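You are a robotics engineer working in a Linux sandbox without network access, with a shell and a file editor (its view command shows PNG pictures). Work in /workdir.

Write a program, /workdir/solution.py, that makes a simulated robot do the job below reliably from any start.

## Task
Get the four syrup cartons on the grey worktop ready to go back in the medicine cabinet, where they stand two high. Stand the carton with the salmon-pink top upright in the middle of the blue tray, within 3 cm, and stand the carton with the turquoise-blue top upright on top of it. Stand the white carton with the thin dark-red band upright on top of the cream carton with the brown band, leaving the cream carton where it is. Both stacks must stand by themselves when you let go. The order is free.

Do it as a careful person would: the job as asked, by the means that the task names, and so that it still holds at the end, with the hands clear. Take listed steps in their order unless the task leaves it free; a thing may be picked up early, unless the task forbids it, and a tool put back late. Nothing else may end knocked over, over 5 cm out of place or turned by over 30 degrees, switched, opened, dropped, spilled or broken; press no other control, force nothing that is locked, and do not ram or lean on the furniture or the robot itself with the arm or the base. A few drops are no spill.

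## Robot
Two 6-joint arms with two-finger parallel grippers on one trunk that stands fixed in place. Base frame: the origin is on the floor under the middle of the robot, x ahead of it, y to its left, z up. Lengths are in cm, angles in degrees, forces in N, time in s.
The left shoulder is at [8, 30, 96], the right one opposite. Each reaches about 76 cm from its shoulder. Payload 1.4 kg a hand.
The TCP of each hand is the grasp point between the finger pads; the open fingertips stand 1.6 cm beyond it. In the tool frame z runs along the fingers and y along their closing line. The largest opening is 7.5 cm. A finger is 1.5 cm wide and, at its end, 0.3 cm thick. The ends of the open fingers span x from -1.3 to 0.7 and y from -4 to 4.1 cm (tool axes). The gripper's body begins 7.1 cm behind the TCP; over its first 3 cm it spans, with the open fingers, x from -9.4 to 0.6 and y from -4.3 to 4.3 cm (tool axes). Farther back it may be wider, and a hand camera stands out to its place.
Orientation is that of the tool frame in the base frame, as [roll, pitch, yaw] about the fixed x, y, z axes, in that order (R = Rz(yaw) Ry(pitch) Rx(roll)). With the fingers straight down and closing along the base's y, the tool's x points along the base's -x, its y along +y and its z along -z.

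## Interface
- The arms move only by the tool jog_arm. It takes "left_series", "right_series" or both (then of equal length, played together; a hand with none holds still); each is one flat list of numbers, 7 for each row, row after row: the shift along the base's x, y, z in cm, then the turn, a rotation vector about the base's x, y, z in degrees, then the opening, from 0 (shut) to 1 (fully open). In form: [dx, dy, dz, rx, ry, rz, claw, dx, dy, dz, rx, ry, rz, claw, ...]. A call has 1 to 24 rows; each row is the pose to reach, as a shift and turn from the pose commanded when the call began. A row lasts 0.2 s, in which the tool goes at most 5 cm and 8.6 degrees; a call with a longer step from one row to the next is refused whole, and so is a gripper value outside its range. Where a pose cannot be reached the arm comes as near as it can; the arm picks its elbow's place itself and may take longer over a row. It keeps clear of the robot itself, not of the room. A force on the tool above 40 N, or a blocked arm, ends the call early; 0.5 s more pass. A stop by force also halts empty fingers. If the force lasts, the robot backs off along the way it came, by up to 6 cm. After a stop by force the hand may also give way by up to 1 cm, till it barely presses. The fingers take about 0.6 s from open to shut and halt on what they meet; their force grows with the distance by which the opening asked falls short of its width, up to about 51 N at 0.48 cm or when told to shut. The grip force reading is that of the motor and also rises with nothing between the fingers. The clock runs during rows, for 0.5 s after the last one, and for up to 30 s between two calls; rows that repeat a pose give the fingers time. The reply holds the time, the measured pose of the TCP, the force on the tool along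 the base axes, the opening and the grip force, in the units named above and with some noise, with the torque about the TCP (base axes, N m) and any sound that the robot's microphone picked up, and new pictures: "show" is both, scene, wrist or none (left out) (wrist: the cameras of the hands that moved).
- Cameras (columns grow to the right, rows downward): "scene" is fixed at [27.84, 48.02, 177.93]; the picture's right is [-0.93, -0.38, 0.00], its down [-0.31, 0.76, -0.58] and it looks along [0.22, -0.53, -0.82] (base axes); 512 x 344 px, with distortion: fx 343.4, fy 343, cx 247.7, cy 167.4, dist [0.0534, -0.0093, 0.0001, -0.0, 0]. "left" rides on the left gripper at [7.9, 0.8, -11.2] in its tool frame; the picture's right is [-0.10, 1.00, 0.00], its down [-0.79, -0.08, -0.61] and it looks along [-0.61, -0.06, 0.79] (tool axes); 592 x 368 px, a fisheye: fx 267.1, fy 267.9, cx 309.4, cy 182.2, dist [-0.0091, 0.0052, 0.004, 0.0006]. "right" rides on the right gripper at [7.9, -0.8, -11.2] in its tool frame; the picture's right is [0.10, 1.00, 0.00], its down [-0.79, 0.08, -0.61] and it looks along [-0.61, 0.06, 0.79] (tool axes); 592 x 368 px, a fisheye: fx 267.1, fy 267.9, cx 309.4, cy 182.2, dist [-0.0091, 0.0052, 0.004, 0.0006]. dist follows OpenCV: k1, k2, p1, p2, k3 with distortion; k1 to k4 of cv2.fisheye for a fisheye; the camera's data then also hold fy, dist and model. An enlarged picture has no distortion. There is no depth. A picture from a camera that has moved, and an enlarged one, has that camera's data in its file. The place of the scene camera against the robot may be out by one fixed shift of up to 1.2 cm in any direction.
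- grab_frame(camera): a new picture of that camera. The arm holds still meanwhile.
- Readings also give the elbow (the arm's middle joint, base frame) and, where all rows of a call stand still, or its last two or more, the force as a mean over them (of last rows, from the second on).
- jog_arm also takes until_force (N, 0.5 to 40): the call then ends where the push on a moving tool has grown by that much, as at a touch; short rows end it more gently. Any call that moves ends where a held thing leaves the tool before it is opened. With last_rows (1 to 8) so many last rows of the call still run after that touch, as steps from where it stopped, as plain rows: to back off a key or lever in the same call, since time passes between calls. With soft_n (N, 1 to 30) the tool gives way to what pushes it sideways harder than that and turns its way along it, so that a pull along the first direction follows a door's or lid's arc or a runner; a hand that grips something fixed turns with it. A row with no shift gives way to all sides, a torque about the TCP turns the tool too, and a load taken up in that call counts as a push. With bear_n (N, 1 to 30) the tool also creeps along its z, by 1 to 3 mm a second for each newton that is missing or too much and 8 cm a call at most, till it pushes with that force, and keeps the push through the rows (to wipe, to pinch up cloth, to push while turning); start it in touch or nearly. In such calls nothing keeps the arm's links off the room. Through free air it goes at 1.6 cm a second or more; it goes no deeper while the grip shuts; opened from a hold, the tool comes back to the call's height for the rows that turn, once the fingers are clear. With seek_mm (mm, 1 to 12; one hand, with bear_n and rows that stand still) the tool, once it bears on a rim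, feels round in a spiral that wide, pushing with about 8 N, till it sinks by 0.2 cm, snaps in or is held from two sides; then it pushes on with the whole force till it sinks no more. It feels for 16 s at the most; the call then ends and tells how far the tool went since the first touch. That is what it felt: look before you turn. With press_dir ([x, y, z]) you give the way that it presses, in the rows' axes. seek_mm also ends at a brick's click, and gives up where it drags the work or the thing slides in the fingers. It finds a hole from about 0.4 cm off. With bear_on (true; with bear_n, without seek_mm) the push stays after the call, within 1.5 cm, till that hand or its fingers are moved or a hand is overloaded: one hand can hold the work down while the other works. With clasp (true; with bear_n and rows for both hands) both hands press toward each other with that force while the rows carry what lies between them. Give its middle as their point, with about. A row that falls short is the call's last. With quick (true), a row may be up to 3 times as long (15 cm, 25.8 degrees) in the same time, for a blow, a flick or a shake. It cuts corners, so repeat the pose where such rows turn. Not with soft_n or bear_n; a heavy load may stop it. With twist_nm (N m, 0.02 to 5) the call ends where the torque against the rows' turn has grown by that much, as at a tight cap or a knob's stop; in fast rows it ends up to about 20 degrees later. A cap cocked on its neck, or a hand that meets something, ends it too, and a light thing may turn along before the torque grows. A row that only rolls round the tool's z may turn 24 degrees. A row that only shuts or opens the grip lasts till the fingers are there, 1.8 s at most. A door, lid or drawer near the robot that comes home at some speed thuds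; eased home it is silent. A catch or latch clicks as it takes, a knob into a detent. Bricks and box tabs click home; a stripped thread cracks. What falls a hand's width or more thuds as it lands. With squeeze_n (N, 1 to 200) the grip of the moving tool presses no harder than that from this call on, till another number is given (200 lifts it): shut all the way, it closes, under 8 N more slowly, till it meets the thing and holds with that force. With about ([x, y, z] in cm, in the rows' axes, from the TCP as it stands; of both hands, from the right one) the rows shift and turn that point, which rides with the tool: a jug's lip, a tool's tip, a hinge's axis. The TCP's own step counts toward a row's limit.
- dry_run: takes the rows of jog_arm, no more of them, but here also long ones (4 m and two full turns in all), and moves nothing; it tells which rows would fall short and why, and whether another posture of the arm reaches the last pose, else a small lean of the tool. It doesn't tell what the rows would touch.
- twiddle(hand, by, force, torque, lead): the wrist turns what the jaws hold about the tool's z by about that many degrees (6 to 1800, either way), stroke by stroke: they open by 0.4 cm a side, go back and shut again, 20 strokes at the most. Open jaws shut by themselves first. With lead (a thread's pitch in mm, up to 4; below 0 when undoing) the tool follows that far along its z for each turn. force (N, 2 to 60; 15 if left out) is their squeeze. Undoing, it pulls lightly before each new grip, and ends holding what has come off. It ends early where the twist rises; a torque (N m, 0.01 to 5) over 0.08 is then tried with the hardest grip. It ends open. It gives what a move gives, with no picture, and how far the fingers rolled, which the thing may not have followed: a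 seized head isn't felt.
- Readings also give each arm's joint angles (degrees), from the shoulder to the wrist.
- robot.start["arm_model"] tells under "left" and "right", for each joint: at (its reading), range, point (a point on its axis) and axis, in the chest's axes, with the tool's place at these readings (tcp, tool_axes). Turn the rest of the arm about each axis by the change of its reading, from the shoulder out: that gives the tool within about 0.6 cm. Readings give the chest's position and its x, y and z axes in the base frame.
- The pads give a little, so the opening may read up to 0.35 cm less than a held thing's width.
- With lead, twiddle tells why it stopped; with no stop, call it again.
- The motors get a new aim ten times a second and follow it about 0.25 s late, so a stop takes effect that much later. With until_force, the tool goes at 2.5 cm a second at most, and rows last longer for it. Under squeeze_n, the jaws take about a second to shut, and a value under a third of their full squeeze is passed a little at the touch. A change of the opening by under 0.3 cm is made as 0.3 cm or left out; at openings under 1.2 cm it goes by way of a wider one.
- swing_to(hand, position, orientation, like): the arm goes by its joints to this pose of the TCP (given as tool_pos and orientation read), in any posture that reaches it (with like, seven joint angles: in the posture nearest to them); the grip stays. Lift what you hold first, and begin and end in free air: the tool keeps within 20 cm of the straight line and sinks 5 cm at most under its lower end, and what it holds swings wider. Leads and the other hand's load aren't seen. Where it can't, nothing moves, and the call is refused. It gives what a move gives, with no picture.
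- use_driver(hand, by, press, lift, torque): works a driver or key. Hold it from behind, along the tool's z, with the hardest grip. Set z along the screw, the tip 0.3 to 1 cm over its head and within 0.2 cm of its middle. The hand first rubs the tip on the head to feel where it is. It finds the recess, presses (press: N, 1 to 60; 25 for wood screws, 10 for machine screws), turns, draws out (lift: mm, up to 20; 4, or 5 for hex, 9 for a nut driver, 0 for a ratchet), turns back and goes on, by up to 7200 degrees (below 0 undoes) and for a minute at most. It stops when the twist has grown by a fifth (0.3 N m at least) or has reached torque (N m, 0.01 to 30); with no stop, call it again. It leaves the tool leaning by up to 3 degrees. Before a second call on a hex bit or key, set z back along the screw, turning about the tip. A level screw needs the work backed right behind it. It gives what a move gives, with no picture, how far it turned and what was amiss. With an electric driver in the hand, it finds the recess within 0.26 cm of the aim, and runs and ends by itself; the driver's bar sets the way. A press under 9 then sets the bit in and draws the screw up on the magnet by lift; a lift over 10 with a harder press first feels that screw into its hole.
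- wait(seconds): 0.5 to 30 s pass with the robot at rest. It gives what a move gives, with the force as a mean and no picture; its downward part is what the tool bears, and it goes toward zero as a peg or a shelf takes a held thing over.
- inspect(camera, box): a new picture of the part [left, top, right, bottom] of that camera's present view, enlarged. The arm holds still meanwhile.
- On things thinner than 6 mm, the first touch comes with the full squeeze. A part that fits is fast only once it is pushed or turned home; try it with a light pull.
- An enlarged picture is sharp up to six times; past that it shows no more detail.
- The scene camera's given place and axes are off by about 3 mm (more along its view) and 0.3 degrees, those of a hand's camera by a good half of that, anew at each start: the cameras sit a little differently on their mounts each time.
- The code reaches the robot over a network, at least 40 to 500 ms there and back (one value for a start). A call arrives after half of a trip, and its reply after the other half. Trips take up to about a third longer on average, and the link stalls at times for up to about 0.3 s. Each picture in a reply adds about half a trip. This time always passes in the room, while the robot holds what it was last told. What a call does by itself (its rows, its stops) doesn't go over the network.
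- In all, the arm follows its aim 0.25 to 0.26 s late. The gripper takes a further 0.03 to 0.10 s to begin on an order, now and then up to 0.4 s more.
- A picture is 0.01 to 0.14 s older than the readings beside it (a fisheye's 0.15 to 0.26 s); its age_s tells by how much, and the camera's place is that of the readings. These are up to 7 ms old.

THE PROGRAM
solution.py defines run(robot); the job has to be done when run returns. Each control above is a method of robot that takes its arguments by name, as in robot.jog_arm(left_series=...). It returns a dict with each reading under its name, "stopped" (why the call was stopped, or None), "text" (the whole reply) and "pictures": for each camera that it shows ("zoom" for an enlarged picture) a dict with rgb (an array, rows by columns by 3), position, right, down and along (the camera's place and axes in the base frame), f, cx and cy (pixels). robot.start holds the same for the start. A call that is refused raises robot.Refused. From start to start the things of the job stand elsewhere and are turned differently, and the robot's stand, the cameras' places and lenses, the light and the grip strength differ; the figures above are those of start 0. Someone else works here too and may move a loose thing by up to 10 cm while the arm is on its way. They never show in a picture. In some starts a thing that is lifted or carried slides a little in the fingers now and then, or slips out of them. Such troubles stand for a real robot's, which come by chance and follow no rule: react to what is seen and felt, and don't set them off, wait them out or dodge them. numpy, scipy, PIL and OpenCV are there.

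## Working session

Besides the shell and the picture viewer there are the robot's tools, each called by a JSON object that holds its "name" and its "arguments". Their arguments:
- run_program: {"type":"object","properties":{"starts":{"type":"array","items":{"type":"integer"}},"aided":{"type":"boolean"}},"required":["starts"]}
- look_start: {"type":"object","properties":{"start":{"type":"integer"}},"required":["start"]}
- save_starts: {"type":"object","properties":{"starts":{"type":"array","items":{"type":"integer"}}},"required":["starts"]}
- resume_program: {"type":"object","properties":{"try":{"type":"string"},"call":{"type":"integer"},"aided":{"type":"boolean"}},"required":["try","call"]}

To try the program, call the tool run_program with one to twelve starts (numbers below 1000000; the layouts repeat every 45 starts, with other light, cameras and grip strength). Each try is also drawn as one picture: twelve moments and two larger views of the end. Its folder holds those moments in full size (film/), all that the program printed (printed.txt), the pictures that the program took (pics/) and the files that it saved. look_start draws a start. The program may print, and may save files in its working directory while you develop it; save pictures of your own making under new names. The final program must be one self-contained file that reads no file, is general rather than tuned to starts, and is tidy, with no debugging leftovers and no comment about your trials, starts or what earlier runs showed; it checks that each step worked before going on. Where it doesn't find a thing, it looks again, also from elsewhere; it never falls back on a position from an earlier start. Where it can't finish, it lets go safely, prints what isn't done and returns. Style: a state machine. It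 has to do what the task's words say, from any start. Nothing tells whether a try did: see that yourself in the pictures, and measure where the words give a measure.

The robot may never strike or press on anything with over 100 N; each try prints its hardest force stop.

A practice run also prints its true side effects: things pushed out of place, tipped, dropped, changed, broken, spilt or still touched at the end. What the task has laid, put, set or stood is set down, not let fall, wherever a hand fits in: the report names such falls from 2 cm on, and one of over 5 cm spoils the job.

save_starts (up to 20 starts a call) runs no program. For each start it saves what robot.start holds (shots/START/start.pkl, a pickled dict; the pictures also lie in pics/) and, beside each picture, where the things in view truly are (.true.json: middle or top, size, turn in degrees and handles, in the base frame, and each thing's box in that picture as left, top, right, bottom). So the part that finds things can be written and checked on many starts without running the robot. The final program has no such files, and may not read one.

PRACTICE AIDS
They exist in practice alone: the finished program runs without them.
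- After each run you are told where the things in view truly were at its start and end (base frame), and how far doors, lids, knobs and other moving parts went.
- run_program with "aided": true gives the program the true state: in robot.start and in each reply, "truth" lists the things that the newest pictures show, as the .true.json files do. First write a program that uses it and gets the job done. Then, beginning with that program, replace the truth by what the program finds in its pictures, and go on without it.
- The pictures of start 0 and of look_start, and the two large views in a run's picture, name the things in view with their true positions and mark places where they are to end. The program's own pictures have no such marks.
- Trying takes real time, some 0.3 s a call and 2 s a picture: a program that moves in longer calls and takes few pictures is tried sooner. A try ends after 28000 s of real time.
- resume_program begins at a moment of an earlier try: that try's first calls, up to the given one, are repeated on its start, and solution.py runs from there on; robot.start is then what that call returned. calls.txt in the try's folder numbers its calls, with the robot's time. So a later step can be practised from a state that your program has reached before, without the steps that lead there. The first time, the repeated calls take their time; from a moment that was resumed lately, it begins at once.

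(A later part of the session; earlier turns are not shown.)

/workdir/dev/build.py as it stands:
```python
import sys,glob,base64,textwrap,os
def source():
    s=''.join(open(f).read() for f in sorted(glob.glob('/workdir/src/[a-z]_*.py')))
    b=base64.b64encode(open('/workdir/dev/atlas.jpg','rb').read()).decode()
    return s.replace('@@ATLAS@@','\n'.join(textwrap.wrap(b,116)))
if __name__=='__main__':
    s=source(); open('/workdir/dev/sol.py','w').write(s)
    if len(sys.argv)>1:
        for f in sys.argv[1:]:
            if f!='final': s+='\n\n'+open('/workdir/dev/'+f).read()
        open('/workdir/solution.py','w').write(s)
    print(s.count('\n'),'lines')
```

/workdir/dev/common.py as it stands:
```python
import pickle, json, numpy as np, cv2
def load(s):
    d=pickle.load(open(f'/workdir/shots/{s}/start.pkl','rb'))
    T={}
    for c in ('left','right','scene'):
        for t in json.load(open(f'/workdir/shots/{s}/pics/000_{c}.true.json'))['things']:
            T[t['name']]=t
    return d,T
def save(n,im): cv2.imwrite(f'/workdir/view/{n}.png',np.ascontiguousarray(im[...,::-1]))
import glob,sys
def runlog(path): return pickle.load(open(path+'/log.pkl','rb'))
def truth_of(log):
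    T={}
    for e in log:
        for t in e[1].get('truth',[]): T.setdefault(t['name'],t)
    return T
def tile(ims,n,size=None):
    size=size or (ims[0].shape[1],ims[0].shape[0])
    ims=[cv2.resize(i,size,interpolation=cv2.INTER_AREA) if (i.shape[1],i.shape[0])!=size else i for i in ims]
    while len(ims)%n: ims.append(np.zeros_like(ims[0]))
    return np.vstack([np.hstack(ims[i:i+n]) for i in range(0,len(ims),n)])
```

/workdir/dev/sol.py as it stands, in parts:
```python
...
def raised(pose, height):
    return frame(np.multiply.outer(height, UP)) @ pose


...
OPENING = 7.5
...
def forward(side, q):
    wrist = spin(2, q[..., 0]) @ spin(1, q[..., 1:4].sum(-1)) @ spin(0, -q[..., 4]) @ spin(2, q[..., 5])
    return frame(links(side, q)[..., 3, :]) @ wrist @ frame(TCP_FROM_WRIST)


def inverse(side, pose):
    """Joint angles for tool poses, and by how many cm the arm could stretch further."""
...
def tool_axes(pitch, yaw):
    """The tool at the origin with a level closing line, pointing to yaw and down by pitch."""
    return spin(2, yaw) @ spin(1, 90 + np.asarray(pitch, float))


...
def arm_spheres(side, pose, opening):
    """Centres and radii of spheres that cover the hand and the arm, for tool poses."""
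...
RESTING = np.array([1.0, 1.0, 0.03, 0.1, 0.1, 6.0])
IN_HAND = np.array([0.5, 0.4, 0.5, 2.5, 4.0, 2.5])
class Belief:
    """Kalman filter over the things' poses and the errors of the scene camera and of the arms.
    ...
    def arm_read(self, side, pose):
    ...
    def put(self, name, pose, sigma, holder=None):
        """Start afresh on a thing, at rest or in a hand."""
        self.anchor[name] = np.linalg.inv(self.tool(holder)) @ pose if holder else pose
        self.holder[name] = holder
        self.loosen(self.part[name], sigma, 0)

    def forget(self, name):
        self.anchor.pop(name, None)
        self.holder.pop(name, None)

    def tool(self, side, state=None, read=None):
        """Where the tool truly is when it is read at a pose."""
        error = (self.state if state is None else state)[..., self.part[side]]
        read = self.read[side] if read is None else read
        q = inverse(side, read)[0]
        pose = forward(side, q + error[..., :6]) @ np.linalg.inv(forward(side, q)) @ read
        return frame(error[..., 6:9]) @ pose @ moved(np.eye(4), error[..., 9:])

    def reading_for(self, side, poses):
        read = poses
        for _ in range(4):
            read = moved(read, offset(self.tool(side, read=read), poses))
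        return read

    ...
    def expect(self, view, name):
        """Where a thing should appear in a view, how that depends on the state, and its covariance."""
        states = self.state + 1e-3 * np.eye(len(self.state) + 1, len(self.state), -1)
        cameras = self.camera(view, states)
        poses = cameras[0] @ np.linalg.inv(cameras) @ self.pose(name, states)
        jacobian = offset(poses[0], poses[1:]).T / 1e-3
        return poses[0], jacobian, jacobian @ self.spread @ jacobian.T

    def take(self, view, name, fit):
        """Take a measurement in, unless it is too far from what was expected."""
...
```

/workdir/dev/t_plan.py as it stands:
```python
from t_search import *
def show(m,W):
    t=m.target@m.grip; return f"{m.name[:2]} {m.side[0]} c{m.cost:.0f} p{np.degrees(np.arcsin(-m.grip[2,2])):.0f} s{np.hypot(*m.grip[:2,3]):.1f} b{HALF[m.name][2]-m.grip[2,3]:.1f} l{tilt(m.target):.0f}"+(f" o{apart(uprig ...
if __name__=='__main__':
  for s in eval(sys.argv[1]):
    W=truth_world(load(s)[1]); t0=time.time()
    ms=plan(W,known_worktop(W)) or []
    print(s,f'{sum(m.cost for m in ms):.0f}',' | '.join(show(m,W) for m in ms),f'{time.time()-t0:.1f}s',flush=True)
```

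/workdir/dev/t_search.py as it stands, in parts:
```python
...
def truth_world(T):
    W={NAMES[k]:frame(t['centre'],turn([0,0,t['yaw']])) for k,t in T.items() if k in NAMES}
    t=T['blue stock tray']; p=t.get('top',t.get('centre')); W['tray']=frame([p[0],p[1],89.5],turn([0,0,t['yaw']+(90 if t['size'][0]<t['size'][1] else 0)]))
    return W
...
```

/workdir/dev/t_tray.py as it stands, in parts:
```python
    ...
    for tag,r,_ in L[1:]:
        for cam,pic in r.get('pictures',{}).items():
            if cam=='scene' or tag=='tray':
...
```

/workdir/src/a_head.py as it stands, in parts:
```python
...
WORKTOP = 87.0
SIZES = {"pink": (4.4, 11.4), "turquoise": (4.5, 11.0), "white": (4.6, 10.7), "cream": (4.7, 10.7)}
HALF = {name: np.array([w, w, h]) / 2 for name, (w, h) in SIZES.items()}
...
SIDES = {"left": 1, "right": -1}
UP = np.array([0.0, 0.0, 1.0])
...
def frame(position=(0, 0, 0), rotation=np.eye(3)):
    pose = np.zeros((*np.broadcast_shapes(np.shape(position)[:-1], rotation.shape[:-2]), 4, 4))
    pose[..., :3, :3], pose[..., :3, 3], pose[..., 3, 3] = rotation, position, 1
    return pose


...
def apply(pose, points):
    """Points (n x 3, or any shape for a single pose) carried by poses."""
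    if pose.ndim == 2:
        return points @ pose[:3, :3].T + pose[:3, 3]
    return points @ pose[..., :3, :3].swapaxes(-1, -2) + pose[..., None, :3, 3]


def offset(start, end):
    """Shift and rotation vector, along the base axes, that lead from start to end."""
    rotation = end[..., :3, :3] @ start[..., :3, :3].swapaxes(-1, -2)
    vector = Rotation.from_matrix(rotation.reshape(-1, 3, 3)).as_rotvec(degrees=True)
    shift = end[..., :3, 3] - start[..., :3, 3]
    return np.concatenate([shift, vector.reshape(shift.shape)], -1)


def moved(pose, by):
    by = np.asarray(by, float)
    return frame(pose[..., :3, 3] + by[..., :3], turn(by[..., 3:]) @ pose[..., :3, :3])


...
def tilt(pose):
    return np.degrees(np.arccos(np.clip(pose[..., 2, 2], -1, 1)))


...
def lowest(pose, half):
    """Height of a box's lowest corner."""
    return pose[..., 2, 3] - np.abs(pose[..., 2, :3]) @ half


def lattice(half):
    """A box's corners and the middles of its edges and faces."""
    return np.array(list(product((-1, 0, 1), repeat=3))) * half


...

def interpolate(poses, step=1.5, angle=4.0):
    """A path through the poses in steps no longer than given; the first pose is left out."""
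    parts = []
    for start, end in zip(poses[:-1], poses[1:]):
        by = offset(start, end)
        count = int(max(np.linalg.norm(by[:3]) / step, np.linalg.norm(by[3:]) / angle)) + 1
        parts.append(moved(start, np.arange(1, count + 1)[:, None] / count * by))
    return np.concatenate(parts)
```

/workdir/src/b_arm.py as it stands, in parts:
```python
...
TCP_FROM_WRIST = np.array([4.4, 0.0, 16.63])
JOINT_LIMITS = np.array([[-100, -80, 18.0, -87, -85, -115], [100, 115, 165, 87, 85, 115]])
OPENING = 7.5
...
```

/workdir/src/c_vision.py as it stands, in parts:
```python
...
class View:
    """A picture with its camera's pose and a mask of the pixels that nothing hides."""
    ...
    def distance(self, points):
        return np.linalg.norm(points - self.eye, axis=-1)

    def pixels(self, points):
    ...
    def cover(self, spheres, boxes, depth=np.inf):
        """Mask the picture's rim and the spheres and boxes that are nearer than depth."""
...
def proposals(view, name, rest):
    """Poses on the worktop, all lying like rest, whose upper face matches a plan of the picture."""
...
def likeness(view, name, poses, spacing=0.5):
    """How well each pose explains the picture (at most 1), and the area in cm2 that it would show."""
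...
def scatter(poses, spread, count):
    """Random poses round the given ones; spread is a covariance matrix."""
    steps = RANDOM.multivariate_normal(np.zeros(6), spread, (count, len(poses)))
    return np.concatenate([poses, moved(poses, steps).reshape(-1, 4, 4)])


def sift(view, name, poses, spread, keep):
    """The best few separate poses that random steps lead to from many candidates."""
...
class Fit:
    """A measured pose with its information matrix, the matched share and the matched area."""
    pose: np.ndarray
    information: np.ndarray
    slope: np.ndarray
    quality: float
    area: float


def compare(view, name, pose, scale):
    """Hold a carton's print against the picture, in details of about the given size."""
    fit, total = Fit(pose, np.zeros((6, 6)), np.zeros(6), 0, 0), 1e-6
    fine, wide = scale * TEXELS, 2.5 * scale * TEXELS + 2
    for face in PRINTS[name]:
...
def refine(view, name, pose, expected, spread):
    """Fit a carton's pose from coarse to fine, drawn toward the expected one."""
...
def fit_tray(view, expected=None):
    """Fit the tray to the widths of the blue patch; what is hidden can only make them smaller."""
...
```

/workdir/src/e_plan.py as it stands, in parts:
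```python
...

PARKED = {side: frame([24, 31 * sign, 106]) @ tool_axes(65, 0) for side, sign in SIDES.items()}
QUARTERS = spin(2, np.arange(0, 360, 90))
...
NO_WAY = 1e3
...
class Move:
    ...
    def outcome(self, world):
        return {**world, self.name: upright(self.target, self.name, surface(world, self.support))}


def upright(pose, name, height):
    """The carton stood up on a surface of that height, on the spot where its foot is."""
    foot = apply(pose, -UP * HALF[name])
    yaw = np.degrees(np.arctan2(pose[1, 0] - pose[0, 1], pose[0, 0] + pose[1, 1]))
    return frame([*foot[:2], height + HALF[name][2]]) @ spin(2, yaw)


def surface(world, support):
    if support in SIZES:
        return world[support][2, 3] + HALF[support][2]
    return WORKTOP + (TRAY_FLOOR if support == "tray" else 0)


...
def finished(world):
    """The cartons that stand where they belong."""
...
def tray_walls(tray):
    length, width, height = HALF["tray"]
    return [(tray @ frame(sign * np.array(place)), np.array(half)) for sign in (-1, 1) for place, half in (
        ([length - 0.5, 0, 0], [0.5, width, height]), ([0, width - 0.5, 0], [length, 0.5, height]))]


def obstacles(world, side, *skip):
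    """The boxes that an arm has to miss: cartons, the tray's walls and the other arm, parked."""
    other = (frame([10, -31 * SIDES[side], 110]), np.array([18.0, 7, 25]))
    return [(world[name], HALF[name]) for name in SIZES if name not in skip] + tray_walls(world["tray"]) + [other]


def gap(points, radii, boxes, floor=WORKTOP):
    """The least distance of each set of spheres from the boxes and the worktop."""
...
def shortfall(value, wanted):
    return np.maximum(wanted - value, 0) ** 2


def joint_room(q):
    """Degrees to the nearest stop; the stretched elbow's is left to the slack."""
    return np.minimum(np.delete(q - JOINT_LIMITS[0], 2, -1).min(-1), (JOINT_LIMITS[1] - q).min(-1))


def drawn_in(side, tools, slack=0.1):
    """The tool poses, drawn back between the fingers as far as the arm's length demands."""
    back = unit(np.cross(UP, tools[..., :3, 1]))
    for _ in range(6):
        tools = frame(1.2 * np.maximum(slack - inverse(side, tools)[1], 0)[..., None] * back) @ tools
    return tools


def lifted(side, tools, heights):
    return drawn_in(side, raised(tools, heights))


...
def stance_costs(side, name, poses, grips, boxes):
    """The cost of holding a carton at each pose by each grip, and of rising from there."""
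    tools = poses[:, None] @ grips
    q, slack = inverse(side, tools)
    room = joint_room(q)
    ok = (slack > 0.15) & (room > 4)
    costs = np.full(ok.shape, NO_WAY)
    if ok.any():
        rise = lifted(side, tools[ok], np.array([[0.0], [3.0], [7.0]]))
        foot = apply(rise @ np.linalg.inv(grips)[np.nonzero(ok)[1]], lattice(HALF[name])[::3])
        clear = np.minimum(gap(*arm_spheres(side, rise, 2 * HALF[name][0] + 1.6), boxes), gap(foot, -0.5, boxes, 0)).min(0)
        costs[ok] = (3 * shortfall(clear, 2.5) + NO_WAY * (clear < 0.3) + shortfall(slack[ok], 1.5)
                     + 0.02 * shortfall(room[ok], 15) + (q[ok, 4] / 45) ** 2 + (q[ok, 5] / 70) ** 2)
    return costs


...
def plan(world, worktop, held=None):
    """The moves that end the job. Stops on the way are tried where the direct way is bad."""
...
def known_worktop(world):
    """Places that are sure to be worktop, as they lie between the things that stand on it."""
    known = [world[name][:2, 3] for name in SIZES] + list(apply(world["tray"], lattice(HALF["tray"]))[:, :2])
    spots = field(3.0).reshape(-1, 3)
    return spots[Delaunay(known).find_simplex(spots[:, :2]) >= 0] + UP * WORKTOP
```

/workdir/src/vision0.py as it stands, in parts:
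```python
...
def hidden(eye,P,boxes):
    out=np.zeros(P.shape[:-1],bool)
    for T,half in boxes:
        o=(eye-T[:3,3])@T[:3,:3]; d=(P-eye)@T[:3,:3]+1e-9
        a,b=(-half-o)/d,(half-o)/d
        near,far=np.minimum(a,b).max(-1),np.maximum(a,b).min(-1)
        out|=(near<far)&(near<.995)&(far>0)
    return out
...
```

```bash
cd /workdir && python - <<'EOF'
p='/workdir/src/a_head.py'; s=open(p).read()
a=s.index('def interpolate')
s=s[:a]+'''def strokes(poses, step):
    """A path cut into calls of rows, each easing in and out; a degree counts as 0.6 cm."""
    legs = offset(poses[:-1], poses[1:])
    marks = np.cumsum(np.r_[0, np.linalg.norm(legs * [1, 1, 1, 0.6, 0.6, 0.6], axis=1) + 1e-6])
    rows = 1.5 * marks[-1] / step
    calls = int(np.ceil(rows / 22))
    rows = int(np.ceil(rows / calls))
    share = np.arange(calls)[:, None] + np.sin(np.arange(1, rows + 1) / rows * np.pi / 2) ** 2
    place = np.interp(share / calls * marks[-1], marks, np.arange(len(poses)))
    leg = np.minimum(place.astype(int), len(legs) - 1)
    return moved(poses[leg], legs[leg] * (place - leg)[..., None])
'''
open(p,'w').write(s)
p='/workdir/src/e_plan.py'; s=open(p).read()
s=s.replace("2 * HALF[name][0] + 1.6","2 * HALF[name][0] + 0.9").replace("@ tool_axes(65, 0) for","@ tool_axes(60, -25 * sign) for")
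s=s.replace("3 * shortfall(clear, 2.5) + NO_WAY","3 * shortfall(clear, 2.6) + NO_WAY")
s+='''

def route(side, start, end, boxes, opening, load):
    """A path that rises from start, swings over by the joints and comes down on end, and its clearance.

    load holds the points of a carried carton in the tool frame.
    """
    def clearance(tools, floor):
        clear = gap(*arm_spheres(side, tools, opening), boxes)
        if len(load):
            clear = np.minimum(clear, gap(apply(tools, load), 0, boxes, floor))
        return np.where(joint_room(inverse(side, tools)[0]) > 0, clear, -10)

    heights = np.r_[0:8:2, 8:33:3]
    rise, fall = lifted(side, start, heights), lifted(side, end, heights)
    swings = forward(side, np.linspace(inverse(side, rise)[0][:, None], inverse(side, fall)[0][None], 30))
    over = clearance(swings, WORKTOP).min(0)
    up, down = (np.minimum.accumulate(np.r_[9, clearance(column[1:], 0)]) for column in (rise, fall))
    ends = np.minimum.outer(up, down)
    costs = 0.1 * np.add.outer(heights, heights) + 2 * shortfall(over, 3.5) + shortfall(ends, 1.2)
    i, k = np.unravel_index(costs.argmin(), costs.shape)
    return np.concatenate([rise[:i], swings[:, i, k], fall[:k][::-1]]), min(over[i, k], ends[i, k] + 0.5)


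def finger_opening(side, name, tool, boxes):
    """The opening that leaves the fingers the most room between a carton and its neighbours."""
    width, column = 2 * HALF[name][0], lifted(side, tool, np.arange(0.0, 6))
    return max(np.arange(OPENING, width + 0.8, -0.2), key=lambda opening: min(
        (opening - width) / 2, gap(*arm_spheres(side, column, opening), boxes).min()) + 0.01 * opening)
'''
open(p,'w').write(s)
EOF
cat > src/f_rig.py <<'EOF'


# ---------------------------------------------------------------- moving and looking

SQUEEZE = 20


class Trouble(Exception):
    """A step didn't go as planned."""


class Rig:
    """The robot's arms and cameras; all that they report is passed on to the belief."""

    def __init__(self, robot):
        self.robot, self.belief = robot, Belief()
        self.claw = dict.fromkeys(SIDES, 1.0)
        self.readings = {}
        self.note(robot.start)
        self.lenses = {camera: View(camera, picture) for camera, picture in robot.start["pictures"].items()}
        self.mounts = {side: np.linalg.inv(self.belief.read[side]) @ self.lenses[side].given for side in SIDES}

    def note(self, reply):
        self.readings.update(reply)
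        for side in SIDES:
            axes = Rotation.from_euler("xyz", self.readings[f"{side}_orientation"], degrees=True).as_matrix()
            self.belief.arm_read(side, frame(self.readings[f"{side}_tool_pos"], axes))
        return reply

    def opening(self, side):
        return self.readings[f"{side}_opening"]

    def jog(self, side, rows, **options):
        series = np.c_[rows, np.full(len(rows), self.claw[side])].ravel().tolist()
        try:
            return self.note(self.robot.jog_arm(**{f"{side}_series": series}, **options))
        except self.robot.Refused as refusal:
            raise Trouble(f"the {side} arm refused a move: {refusal}") from refusal

    def follow(self, side, poses, step=3.5):
        """Lead the tool through the poses. Rows count from its reading, so its sag carries over."""
        path = drawn_in(side, self.belief.reading_for(side, np.asarray(poses)), 0.05)
        for stroke in strokes(np.concatenate([self.belief.read[side][None], path]), step):
            rows = offset(self.belief.read[side], stroke)
            stopped = self.jog(side, np.vstack([rows, rows[-1], rows[-1]]))["stopped"]
            if stopped:
                raise Trouble(f"the {side} arm stopped: {stopped}")

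    def settle(self, side, pose, within):
        """Take up what the soft joints leave of a move; returns the distance that remains."""
        for tries_left in range(4, -1, -1):
            error = np.linalg.norm(offset(self.belief.tool(side), pose) * [1, 1, 1, 0.15, 0.15, 0.15])
            if error < within or not tries_left:
                return error
            self.follow(side, [pose], 1.0)

    def set_fingers(self, side, opening):
        self.claw[side] = opening / OPENING
        self.jog(side, np.zeros((4, 6)), squeeze_n=SQUEEZE)

    def load(self, side):
        return next((name for name, holder in self.belief.holder.items() if holder == side), None)

    def travel(self, side, end):
        """Take the tool, with what it holds, over everything to a pose."""
        world, start, name = self.belief.world(), self.belief.tool(side), self.load(side)
        load = apply(np.linalg.inv(start) @ world[name], lattice(HALF[name])) if name else []
        path, clear = route(side, start, end, obstacles(world, side, name), self.opening(side), load)
        if clear < 0.3:
            raise Trouble(f"the {side} arm has no free way")
        self.follow(side, path)

    def aimed(self, view):
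        view.pose = self.belief.camera(view)
        return view

    def lens(self, camera):
        """A camera's full view from where it is now, to tell what it would show."""
        if camera in SIDES:
            self.lenses[camera].given = self.belief.read[camera] @ self.mounts[camera]
        return self.aimed(self.lenses[camera])

    def grab(self, camera):
        return self.aimed(View(camera, self.note(self.robot.grab_frame(camera=camera))["pictures"][camera]))

    def zoom(self, camera, points):
        """An enlarged picture that holds the points, as far as the camera sees them."""
        lens = self.lens(camera)
        size, spots = np.array(lens.image.shape[1::-1]), lens.pixels(points)
        low, high = np.clip([spots.min(0), spots.max(0)], 0, size)
        extent = size * np.clip(((high - low) / size).max() + 0.06, 1 / 6, 1)
        if extent[0] > 0.7 * size[0]:
            return self.grab(camera)
        corner = np.clip((low + high - extent) / 2, 0, size - extent)
        box = np.r_[corner, corner + extent].astype(int).tolist()
        return self.aimed(View(camera, self.note(self.robot.inspect(camera=camera, box=box))["pictures"]["zoom"]))

    def hide(self, view, name, pose=None):
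        """Mask in a view what lies before a thing, or before anything if its pose isn't known."""
        arms = [arm_spheres(side, self.belief.tool(side), self.opening(side)) for side in SIDES]
        world = self.belief.world()
        boxes = [(world[other], HALF[other]) for other in SIZES if other in world and other != name]
        if name != "tray" and "tray" in world and pose is not None:
            boxes += tray_walls(world["tray"])
        self.aimed(view).cover(arms, boxes, np.inf if pose is None else view.distance(pose[:3, 3]))

    def shown(self, view, name):
        """The area of a carton that a view should show."""
        pose = self.belief.pose(name)
        self.hide(view, name, pose)
        return likeness(view, name, pose[None])[1][0]

    def measure(self, view, name):
        """Fit a carton where it is expected: True if it is there, False if not, None if it is hidden."""
        if self.shown(view, name) < 8:
            return None
        expected, _, spread = self.belief.expect(view, name)
        spread += np.diag([0.1, 0.1, 0.1, 1, 1, 1]) ** 2
        for searching in (False, True):
            start = expected
            if searching:
                start = sift(view, name, scatter(expected[None], 2 * spread, 1500), spread / 8, 1)[0]
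            fit = refine(view, name, start, expected, 2 * spread)
            if fit.good and self.belief.take(view, name, fit):
                return True
        return False

    def measure_tray(self, view):
        self.hide(view, "tray")
        fit = fit_tray(view, self.belief.pose("tray") if "tray" in self.belief.anchor else None)
        if fit is None or fit.quality < 0.6:
            return None
        if "tray" not in self.belief.anchor:
            self.belief.put("tray", fit.pose, RESTING)
        return self.belief.take(view, "tray", fit)

    def review(self, view):
        """Measure all known cartons in a view, the largest first."""
        names = [name for name in SIZES if name in self.belief.anchor]
        return {name: self.measure(view, name) for name in sorted(names, key=lambda name: -self.shown(view, name))}

    def outline(self, *names):
        return np.concatenate([apply(self.belief.pose(name), lattice(HALF[name])) for name in names])

    def identify(self, camera, name, pose):
        """Look closely at a place where a carton may be, and take it into the belief if it is there."""
        view = self.zoom(camera, apply(pose, lattice(HALF[name] + 1)))
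        self.hide(view, name, pose)
        spread = np.diag([0.6, 0.6, 0.3, 0.5, 0.5, 8]) ** 2
        starts = [sift(view, name, scatter(turned[None], spread, 300), spread / 8, 1)[0] for turned in pose @ QUARTERS]
        fit = max((refine(view, name, start, start, spread) for start in starts), key=lambda fit: fit.area)
        if not fit.good or fit.area < 12:
            return False
        self.belief.put(name, frame([*fit.pose[:2, 3], pose[2, 3]]) @ upright(fit.pose, name, 0) @ frame() if False else
                        upright(fit.pose, name, lowest(pose, HALF[name])), RESTING * [2, 2, 1, 1, 1, 1])
        if not self.belief.take(view, name, fit):
            self.belief.forget(name)
        return name in self.belief.anchor

    def find(self, view, name):
        """Search a view for a carton that stands on the worktop."""
        self.hide(view, name)
        poses = proposals(view, name, frame(UP * (WORKTOP + HALF[name][2])))
        best = sift(view, name, poses, np.diag([0.25, 0.25, 0, 0, 0, 5]) ** 2, 3)
        return any(self.identify(view.camera, name, pose)
                   for pose, score in zip(best, likeness(view, name, best)[0]) if score > 0.15)
EOF
python - <<'EOF'
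p='/workdir/src/f_rig.py'; s=open(p).read()
s=s.replace('''frame([*fit.pose[:2, 3], pose[2, 3]]) @ upright(fit.pose, name, 0) @ frame() if False else
                        upright''','upright')
open(p,'w').write(s)
p='/workdir/src/c_vision.py'; s=open(p).read()
s=s.replace('''    area: float

''','''    area: float

    @property
    def good(self):
        return self.quality > 0.5 and self.area > 4

''')
open(p,'w').write(s)
EOF
cat > src/g_job.py <<'EOF'


# ---------------------------------------------------------------- the state machine

class Job:
    """Each state is a method that does one step, checks it, and returns the next state."""

    def __init__(self, robot):
        self.rig = Rig(robot)
        self.belief = self.rig.belief
        self.move, self.worktop = None, None

    def run(self):
        state = self.clear_view
        for _ in range(60):
            state = state()
            if state is None:
                return

    def clear_view(self):
        for side in SIDES:
            x, y, z = self.belief.read[side][:3, 3]
            self.rig.follow(side, [frame([x, y, max(z, 102)]) @ tool_axes(84, 0), PARKED[side]])
        return self.survey

    def survey(self):
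        for camera in ("scene", *SIDES):
            view = self.rig.grab(camera)
            if camera in SIDES:
                self.rig.review(view)
            for name in SIZES:
                if name not in self.belief.anchor:
                    self.rig.find(view, name)
            if camera == "scene":
                self.rig.measure_tray(view)
        self.worktop = known_worktop(self.belief.world())
        return self.choose

    def choose(self):
        moves = plan(self.belief.world(), self.worktop)
        if not moves:
            return self.finish
        if self.move and self.move.side != moves[0].side:
            self.rig.travel(self.move.side, PARKED[self.move.side])
        self.move = moves[0]
        return self.approach

    def gripping_pose(self):
        return self.belief.pose(self.move.name) @ self.move.grip

    def approach(self):
        name, side = self.move.name, self.move.side
        hover = HALF[name][2] - self.move.grip[2, 3] + 4.5
        self.rig.travel(side, lifted(side, self.gripping_pose(), hover))
        self.rig.review(self.rig.grab(side))
        self.rig.review(self.rig.zoom("scene", self.rig.outline(name)))
        self.rig.set_fingers(side, finger_opening(side, name, self.gripping_pose(), obstacles(self.belief.world(), side, name)))
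        self.rig.follow(side, [lifted(side, self.gripping_pose(), hover - 2)], 1.5)
        self.rig.settle(side, lifted(side, self.gripping_pose(), hover - 2), 0.25)
        self.rig.follow(side, lifted(side, self.gripping_pose(), np.linspace(hover - 2, 0, 4)), 1.2)
        return self.grasp

    def grasp(self):
        name, side = self.move.name, self.move.side
        self.rig.review(self.rig.grab(side))
        self.rig.settle(side, self.gripping_pose(), 0.25)
        self.rig.set_fingers(side, 0)
        self.belief.put(name, self.belief.pose(name), IN_HAND, side)
        self.rig.follow(side, lifted(side, self.belief.tool(side), np.array([1.5, 3.0])), 1.2)
        self.rig.review(self.rig.grab(side))
        return self.carry

    def landing_pose(self):
        grip = np.linalg.inv(self.belief.pose(self.move.name)) @ self.belief.tool(self.move.side)
        return self.move.target @ grip

    def carry(self):
        name, side = self.move.name, self.move.side
        self.rig.travel(side, lifted(side, self.landing_pose(), 3.0))
        self.rig.review(self.rig.grab(side))
        self.rig.review(self.rig.zoom("scene", self.rig.outline(*{name, self.move.support} & set(SIZES))))
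        return self.set_down

    def set_down(self):
        name, side = self.move.name, self.move.side
        self.rig.follow(side, [lifted(side, self.landing_pose(), 1.2)], 1.0)
        self.rig.settle(side, lifted(side, self.landing_pose(), 1.2), 0.2)
        for _ in range(9):
            self.rig.jog(side, np.array([[0, 0, -0.3, 0, 0, 0]] * 3))
        self.rig.review(self.rig.grab(side))
        self.rig.review(self.rig.zoom("scene", self.rig.outline(*{name, self.move.support} & set(SIZES))))
        return self.release

    def release(self):
        name, side = self.move.name, self.move.side
        world = self.belief.world()
        self.rig.set_fingers(side, finger_opening(side, name, self.belief.tool(side), obstacles(world, side, name)))
        self.belief.put(name, upright(world[name], name, surface(world, self.move.support)), RESTING * 0.7)
        self.rig.review(self.rig.grab(side))
        self.rig.follow(side, lifted(side, self.belief.tool(side), np.arange(2.0, 9, 2)), 1.5)
        self.rig.review(self.rig.zoom("scene", self.rig.outline(*{name, self.move.support} & set(SIZES))))
        return self.choose

    def finish(self):
        self.rig.travel(self.move.side, PARKED[self.move.side])
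        self.rig.review(self.rig.zoom("scene", self.rig.outline(*SIZES)))
        print(finished(self.belief.world()))


def run(robot):
    Job(robot).run()
EOF
cat > dev/hooks.py <<'EOF'
# ======================= development hooks =======================
import builtins, pickle, time, traceback, functools
np.set_printoptions(precision=2, suppress=True, linewidth=200, floatmode='fixed')
_f = open('log.txt', 'w'); _LOG = []; _TRUTH = {}; _FITS = []; _G = {}
_NAMES = {'vitamin C syrup carton': 'pink', 'multivitamin carton': 'turquoise', 'allergy syrup carton': 'white', 'cough syrup carton': 'cream', 'blue stock tray': 'tray'}
def say(*a): builtins.print(*a, file=_f, flush=True)
def print(*a): say('PRINT', *a); builtins.print(*a)
def _truth(r):
    for t in r.get('truth', []):
        if t['name'] in _NAMES:
            n = _NAMES[t['name']]; old = _TRUTH.get(n); _TRUTH[n] = dict(t, call=len(_LOG))
class _Spy:
    def __init__(s, robot): s.r = robot; s.start = robot.start; s.Refused = robot.Refused; _truth(s.start); _LOG.append(('start', {}, s.start))
    def __getattr__(s, name):
        def call(**k):
            try: r = getattr(s.r, name)(**k)
            except s.r.Refused as e: say('REFUSED', name, e); raise
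            _LOG.append((name, k, r)); _truth(r); n = len(_LOG) - 1
            if name == 'jog_arm':
                for h in SIDES:
                    if h + '_series' in k:
                        rows = np.reshape(k[h + '_series'], (-1, 7)); R = lambda r: frame(r[h + '_tool_pos'], Rotation.from_euler('xyz', r[h + '_orientation'], degrees=True).as_matrix())
                        old = _G['job'].belief.read[h]; e = offset(moved(old, rows[-1, :6]), R(r))
                        extra = [l for l in r['text'].split('\n') if l and not l.startswith(('left_', 'right_', 't:', 'chest', 'truth'))]
                        say(f"  #{n} t{r['t']} {h[0]} {len(rows)}r d{rows[-1, :3]} -> {R(r)[:3, 3]} err{e[:3]} {np.linalg.norm(e[3:]):.1f}deg sl{inverse(h, R(r))[1]:.2f} F{np.array(r[h + '_ft_force'])} o{r[h + '_opening']} g{r[h + '_gripper_force']}", {a: b for a, b in k.items() if 'series' not in a and a != 'squeeze_n'} or '', r['stopped'] or '', ' / '.join(extra)[:300])
            else: say(f'  #{n} {name}', k)
            return r
        return call
def _hook(owner, name, after):
    f = getattr(owner, name) if owner else globals()[name]
    @functools.wraps(f)
    def g(*a, **k):
        t0 = time.process_time(); r = f(*a, **k); _G['dt'] = time.process_time() - t0; after(r, *a, **k); return r
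    setattr(owner, name, g) if owner else globals().__setitem__(name, g)
def _err(name):
    b = _G['job'].belief
    if name not in _TRUTH or name not in b.anchor: return ''
    t = _TRUTH[name]; p = np.array(t.get('centre', t.get('top'))); T = b.pose(name); e = T[:3, 3] - p
    return f" TRUTH(#{t['call']}) err{e[:2] if name == 'tray' else e}" + ''.join(f' {k}={v}' for k, v in t.items() if k not in ('name', 'centre', 'top', 'size', 'box', 'call', 'yaw', 'goal'))[:80]
def _after_refine(fit, view, name, *a): _G.setdefault('fits', []).append(fit); _FITS.append((len(_LOG) - 1, view.camera, name, view.pose.copy(), fit.pose, fit.quality, fit.area))
def _fits():
    return ' '.join(f'q{f.quality:.2f}/{f.area:.0f}' for f in _G.pop('fits', []))
_take = Belief.take
def _take2(s, view, name, fit):
    expected, _, spread = s.expect(view, name); r = _take(s, view, name, fit)
    _G['innov'] = f"innov{offset(expected, fit.pose)} sd{np.sqrt(np.diag(spread))[:3]}" + ('' if r else ' GATED'); return r
Belief.take = _take2
def _after_measure(r, rig, view, name, *a):
    if r is None and not _G.get('fits'): return
    b = rig.belief; hand = ''
    if b.holder.get(name): T = np.linalg.inv(b.pose(name)) @ b.tool(b.holder[name]); hand = f' grip{T[:3, 3]} p{np.degrees(np.arcsin(-T[2, 2])):.1f} tilt{tilt(b.pose(name)):.1f} low{lowest(b.pose(name), HALF[name]):.2f}'
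    say(f"     {view.camera} {name} {r} {_fits()} {_G.pop('innov', '')}{hand}{_err(name)}")
def _show(m):
    return f"{m.name[:2]} {m.side[0]} c{m.cost:.0f} p{np.degrees(np.arcsin(-m.grip[2, 2])):.0f} s{np.hypot(*m.grip[:2, 3]):.1f} b{HALF[m.name][2] - m.grip[2, 3]:.1f} l{tilt(m.target):.0f} {m.support}{m.target[:2, 3]}"
_hook(None, 'refine', _after_refine)
_hook(Rig, 'measure', _after_measure)
_hook(Rig, 'identify', lambda r, rig, cam, name, pose, *a: say(f"     identify {cam} {name} at{pose[:3, 3]} tilt{tilt(pose):.0f} {r} {_fits()} {_G.pop('innov', '')}{_err(name)}"))
_hook(None, 'fit_tray', lambda f, *a: _G.__setitem__('tray', f and f'q{f.quality:.2f} {f.pose[:2, 3]}'))
_hook(Rig, 'measure_tray', lambda r, rig, view: say(f"     tray {view.camera} {r} {_G.pop('tray', '')} {_G.pop('innov', '')}{_err('tray')}"))
_hook(None, 'plan', lambda ms, *a, **k: say('  PLAN', ms if not ms else ' | '.join(map(_show, ms)), f"{_G['dt']:.1f}s"))
_hook(None, 'route', lambda r, *a: say(f"  route clear {r[1]:.1f} top {r[0][:, 2, 3].max():.0f} {_G['dt']:.1f}s"))
_init = Trouble.__init__
Trouble.__init__ = lambda s, *a: (say('TROUBLE', *a), _init(s, *a))[1]
def _state(name):
    f = getattr(Job, name)
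    @functools.wraps(f)
    def g(s): say('==', name, s.move.name if s.move else ''); return f(s)
    setattr(Job, name, g)
for _n in ('clear_view survey choose approach grasp carry set_down release check finish recover give_up look_round').split():
    if hasattr(Job, _n): _state(_n)
def run(robot):
    job = _G['job'] = Job(_Spy(robot)); t0 = time.process_time()
    try: job.run()
    except Exception: say(traceback.format_exc()); builtins.print(traceback.format_exc()[-600:])
    finally:
        say('END cpu', round(time.process_time() - t0), 'calls', len(_LOG), {n: T[:3, 3] for n, T in job.belief.world().items()})
        for e in _LOG:
            for p in e[2].get('pictures', {}).values(): p['jpg'] = cv2.imencode('.jpg', p.pop('rgb'), [cv2.IMWRITE_JPEG_QUALITY, 95])[1]
        pickle.dump((_LOG, _FITS), open('log.pkl', 'wb'))
EOF
cd dev && python build.py hooks.py && cat > t_route.py <<'EOF'
from t_plan import *
for s in eval(sys.argv[1]):
    W=truth_world(load(s)[1]); ms=plan(W,known_worktop(W)) or []; at=dict(PARKED); out=[]; last=None; t0=time.time()
    for m in ms:
        h=m.side
        if last and last!=h: out.append(route(last,at[last],PARKED[last],obstacles(W,last),7.5,[])[1]); at[last]=PARKED[last]
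        g=W[m.name]@m.grip; op=finger_opening(h,m.name,g,obstacles(W,h,m.name))
        out.append(route(h,at[h],lifted(h,g,HALF[m.name][2]-m.grip[2,3]+4.5),obstacles(W,h),7.5,[])[1])
        load_=apply(np.linalg.inv(m.grip),lattice(HALF[m.name]))
        p,c=route(h,lifted(h,g,3.),lifted(h,m.target@m.grip,3.),obstacles(W,h,m.name),4.5,load_); out.append(c)
        W=m.outcome(W); at[h]=lifted(h,m.target@m.grip,8.); last=h; out.append(-op)
    out.append(route(last,at[last],PARKED[last],obstacles(W,last),7.5,[])[1])
    print(s,f'{sum(m.cost for m in ms):.0f}',len(ms),' '.join(f'{c:.1f}' for c in out),f'{time.time()-t0:.1f}s',flush=True)
EOF
timeout 550 python t_route.py "range(0,45,2)" > /tmp/a.txt & timeout 550 python t_route.py "range(1,45,2)" > /tmp/b.txt; wait; cat /tmp/a.txt /tmp/b.txt
```

```text
1330 lines
0 37 3 3.7 3.3 -7.5 4.8 3.7 3.1 -7.5 3.9 3.7 -7.5 6.5 0.7s
2 27 3 3.5 3.1 -7.5 4.2 4.0 3.3 -7.5 3.9 3.3 -7.5 6.5 0.7s
4 27 3 3.3 3.4 -7.5 3.3 3.6 4.0 -7.5 3.5 4.0 4.5 -7.5 6.5 0.8s
6 13 3 3.3 4.0 -7.5 3.3 3.1 4.2 -7.5 3.7 4.5 -7.5 6.2 0.7s
8 16 3 4.7 1.8 -5.7 3.8 3.2 -7.5 3.7 3.8 -7.5 4.5 0.7s
10 5 3 3.8 3.3 -7.5 4.0 2.1 -7.5 -10.0 4.0 4.8 -7.5 4.8 0.7s
12 44 4 3.6 2.8 -7.5 5.4 3.7 3.0 -7.5 4.3 1.8 -7.5 -10.0 3.1 -7.5 6.4 0.9s
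14 9 3 3.7 3.4 -7.5 3.6 3.4 3.1 -7.5 3.2 3.5 -7.5 3.8 0.8s
16 11 3 3.7 3.6 -7.5 3.1 2.1 -7.5 3.9 4.4 -7.5 4.8 0.7s
18 19 3 3.5 3.8 -7.5 3.4 3.3 -7.5 3.9 2.9 -7.5 6.5 0.6s
20 8 3 3.8 3.8 -7.5 4.0 3.4 3.4 -7.5 2.5 1.7 -7.5 4.0 0.7s
22 12 3 3.7 3.4 -7.5 4.8 1.3 2.8 -6.7 3.4 3.7 -7.5 6.2 0.7s
24 22 3 1.6 1.6 -7.5 4.5 3.5 3.5 -7.5 3.3 3.5 -7.5 6.0 0.8s
26 12 3 4.0 3.4 -7.5 3.4 4.5 -7.5 4.0 4.9 -7.5 4.0 0.6s
28 36 4 3.5 3.5 -7.5 3.3 4.5 -7.5 3.3 3.4 -7.5 3.5 3.3 -7.5 6.4 0.8s
30 25 3 3.7 3.4 -7.5 3.9 3.7 -7.5 3.4 4.4 -7.5 4.2 0.6s
32 6 3 -10.0 1.6 -7.5 3.1 4.8 3.6 -7.5 3.8 5.0 -7.5 3.8 0.7s
34 14 3 3.5 4.3 -7.5 3.3 3.6 -7.5 3.9 2.4 -7.5 5.9 0.6s
36 6 3 3.2 3.3 -7.5 3.8 3.5 4.5 -7.5 4.2 4.0 3.4 -7.5 3.9 0.7s
38 16 3 3.5 1.7 -7.5 3.5 3.9 -7.5 4.3 3.5 3.4 -7.5 5.9 0.7s
40 5 3 3.6 3.5 -7.5 5.0 3.5 -7.5 3.2 4.0 -7.5 3.3 0.6s
42 15 3 3.3 4.0 -7.5 3.3 3.6 3.8 -7.5 3.3 3.5 -7.5 6.0 0.7s
44 39 4 3.5 3.5 -7.5 4.9 -10.0 -1.6 -7.5 0.4 3.1 -7.5 3.1 3.1 -7.5 5.9 0.8s
1 26 3 3.6 4.2 -7.5 3.7 4.1 3.0 -7.5 3.8 3.9 -7.5 6.5 0.7s
3 5 3 3.6 3.5 -7.5 3.3 3.5 -7.5 3.4 2.3 -7.5 -10.0 0.6s
5 16 3 3.7 3.8 -7.5 4.7 4.3 3.6 -7.5 3.2 3.2 -7.5 6.3 0.8s
7 8 3 3.5 3.8 -7.5 4.6 3.2 3.8 -7.5 3.5 4.6 -7.5 6.0 0.8s
9 18 3 4.9 3.7 -7.5 3.6 3.3 -7.5 3.7 4.3 -7.5 3.6 0.7s
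11 32 4 2.7 2.5 -7.5 3.5 4.4 -7.5 3.8 3.4 5.0 -7.5 3.4 3.8 3.5 -7.5 6.4 0.9s
13 18 3 3.7 3.9 -7.5 3.5 3.2 2.8 -5.3 3.9 5.0 -7.5 5.9 0.7s
15 35 3 3.5 3.5 -7.5 3.3 4.6 3.2 -7.5 3.6 5.0 -7.5 6.5 0.7s
17 7 3 3.4 3.8 -7.5 3.2 2.5 3.3 -7.5 3.5 3.5 -7.5 6.0 0.7s
19 12 3 3.5 3.7 -7.5 3.3 3.2 3.4 -7.5 3.3 4.1 -7.5 6.2 0.7s
21 17 3 3.7 4.1 -7.5 3.6 1.3 2.6 -6.7 4.4 3.5 -7.5 5.9 0.7s
23 11 3 3.7 3.3 -7.5 3.6 3.3 -7.5 3.6 4.2 -7.5 6.2 0.7s
25 16 3 3.7 3.3 -7.5 3.4 3.5 -7.5 6.5 3.7 3.5 -7.5 3.7 0.7s
27 1 3 3.5 3.5 -7.5 3.5 3.4 -7.5 3.5 3.4 -7.5 4.7 0.7s
29 4 3 4.6 3.0 -7.5 3.4 3.7 -7.5 3.3 3.5 -7.5 3.8 0.6s
31 19 3 3.8 3.4 -7.5 4.9 3.5 3.3 -7.5 3.4 4.0 4.1 -7.5 6.3 0.8s
33 37 4 3.5 3.0 -7.5 5.3 3.5 4.0 -7.5 4.3 1.8 3.3 -7.3 3.7 3.2 -7.5 6.4 0.9s
35 28 3 3.3 2.3 -5.3 3.7 4.0 -7.5 3.5 3.0 -7.5 3.3 0.6s
37 16 3 3.7 4.1 -7.5 3.3 4.7 3.3 -7.5 4.0 5.0 -7.5 6.2 0.7s
39 12 3 3.5 4.1 -7.5 3.3 4.7 3.2 -7.5 3.9 3.3 -7.5 6.1 0.6s
41 41 4 3.5 4.4 -7.5 3.7 3.4 -7.5 6.1 3.5 3.8 -7.5 3.4 3.7 5.0 -7.5 6.5 0.9s
43 28 3 4.1 3.5 -7.3 3.2 3.7 -7.5 3.6 5.0 -7.5 6.4 0.6s
```

```bash
cd /workdir && python - <<'EOF'
p='/workdir/src/e_plan.py'; s=open(p).read()
s=s.replace('''        if len(load):
            clear = np.minimum(clear, gap(apply(tools, load), 0, boxes, floor))
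        return np.where(joint_room(inverse(side, tools)[0]) > 0, clear, -10)

    heights = np.r_[0:8:2, 8:33:3]
    rise, fall = lifted(side, start, heights), lifted(side, end, heights)
    swings = forward(side, np.linspace(inverse(side, rise)[0][:, None], inverse(side, fall)[0][None], 30))
''','''        return np.minimum(clear, gap(apply(tools, load), 0, boxes, floor)) if len(load) else clear

    heights = np.r_[0:8:2, 8:33:3]
    joints = [np.clip(inverse(side, lifted(side, pose, heights))[0], *JOINT_LIMITS) for pose in (start, end)]
    rise, fall = forward(side, np.array(joints))
    swings = forward(side, np.linspace(joints[0][:, None], joints[1][None], 30))
''')
s=s.replace('''    q, slack = inverse(side, tools)
    room = joint_room(q)
    ok = (slack > 0.15) & (room > 4)
''','''    q, slack = inverse(side, tools)
    room = np.minimum(joint_room(q), joint_room(inverse(side, raised(tools, 8))[0]))
    ok = (slack > 0.15) & (room > 4)
''')
open(p,'w').write(s)
p='/workdir/src/b_arm.py'; s=open(p).read()
s=s.replace("[[-100, -80, 18.0, -87, -85, -115], [100, 115, 165, 87, 85, 115]]","[[-100, -80, 18.0, -84, -83, -112], [100, 115, 165, 84, 83, 112]]")
open(p,'w').write(s)
EOF
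cd dev && python build.py hooks.py && python -c "
from common import *
d,_=load(0); print([(j['range'],j['at']) for j in d['arm_model']['left']['joints']] if 'joints' in d['arm_model']['left'] else d['arm_model']['left'])"
```

```text
1329 lines
{'at': [0.26, 26.62, 0.0, 93.05, 60.27, 90.46, -0.26], 'range': [[-148.0, 173.0], [-88.0, 118.0], [0.0, 0.0], [2.0, 175.0], [-88.0, 88.0], [2.0, 178.0], [-118.0, 118.0]], 'point': [[6.0, 30.0, -4.09], [8.0, 29.99, 0.0], [8.0, 29.99, 0.0], [19.83, 29.93, 23.6], [44.09, 29.83, 16.69], [48.04, 29.81, 9.29], [44.1, 29.86, 5.76]], 'axis': [[0.0, 0.0, -1.0], [0.0045, 1.0, 0.0], [0.0, 0.0, 0.0], [0.0045, 1.0, 0.0], [0.0045, 1.0, 0.0], [1.0, -0.0045, 0.0012], [-0.0012, -0.0081, 1.0]], 'slides': [False, False, False, False, False, False, False], 'tcp': [39.71, 30.0, -7.34], 'tool_axes': [[-1.0, 0.009, -0.0011], [0.009, 0.9999, 0.0081], [0.0012, 0.0081, -1.0]]}
```

{"name": "run_program", "arguments": {"starts": [29], "aided": true}}

```text
start 29: the program ran to its end; ended at 189 s after 109 calls; force stops 0; side effects: none; picture: runs/008_start29/film.png
truly, at the start (base frame, cm): vitamin C syrup carton middle [39.8, -18.2, 92.7], turned 104.0 degrees; blue stock tray top [70.8, -22.9, 87.3], turned 91.0 degrees; multivitamin carton middle [42.4, -32.3, 92.5], turned -42.0 degrees; allergy syrup carton middle [41.6, -7.1, 92.3], turned 69.0 degrees; cough syrup carton middle [47.3, -19.6, 92.3], turned -91.0 degrees; top supply chest drawer middle [59.2, -10.0, 74.4], slid to 0.0 (shut 0.0, open 44.5); blue stock tray middle [70.8, -22.9, 89.5], turned 91.0 degrees
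truly, at the end (base frame, cm): vitamin C syrup carton middle [71.9, -22.3, 93.1], turned 96.0 degrees; blue stock tray top [70.8, -22.9, 87.3], turned 91.0 degrees; multivitamin carton middle [72.5, -22.2, 104.3], turned 5.0 degrees; allergy syrup carton middle [47.7, -18.9, 103.0], turned 0.0 degrees; cough syrup carton middle [47.3, -19.6, 92.3], turned -91.0 degrees
truly, parts that move: top supply chest drawer slides from 0 (shut) to 445 (open) mm: 0 at the start, 0 to 0 on the way, 0 at the end; second supply chest drawer slides from 0 (shut) to 445 (open) mm: 0 at the start, 0 to 0 on the way, 0 at the end
{'white', 'turquoise', 'pink'}
```

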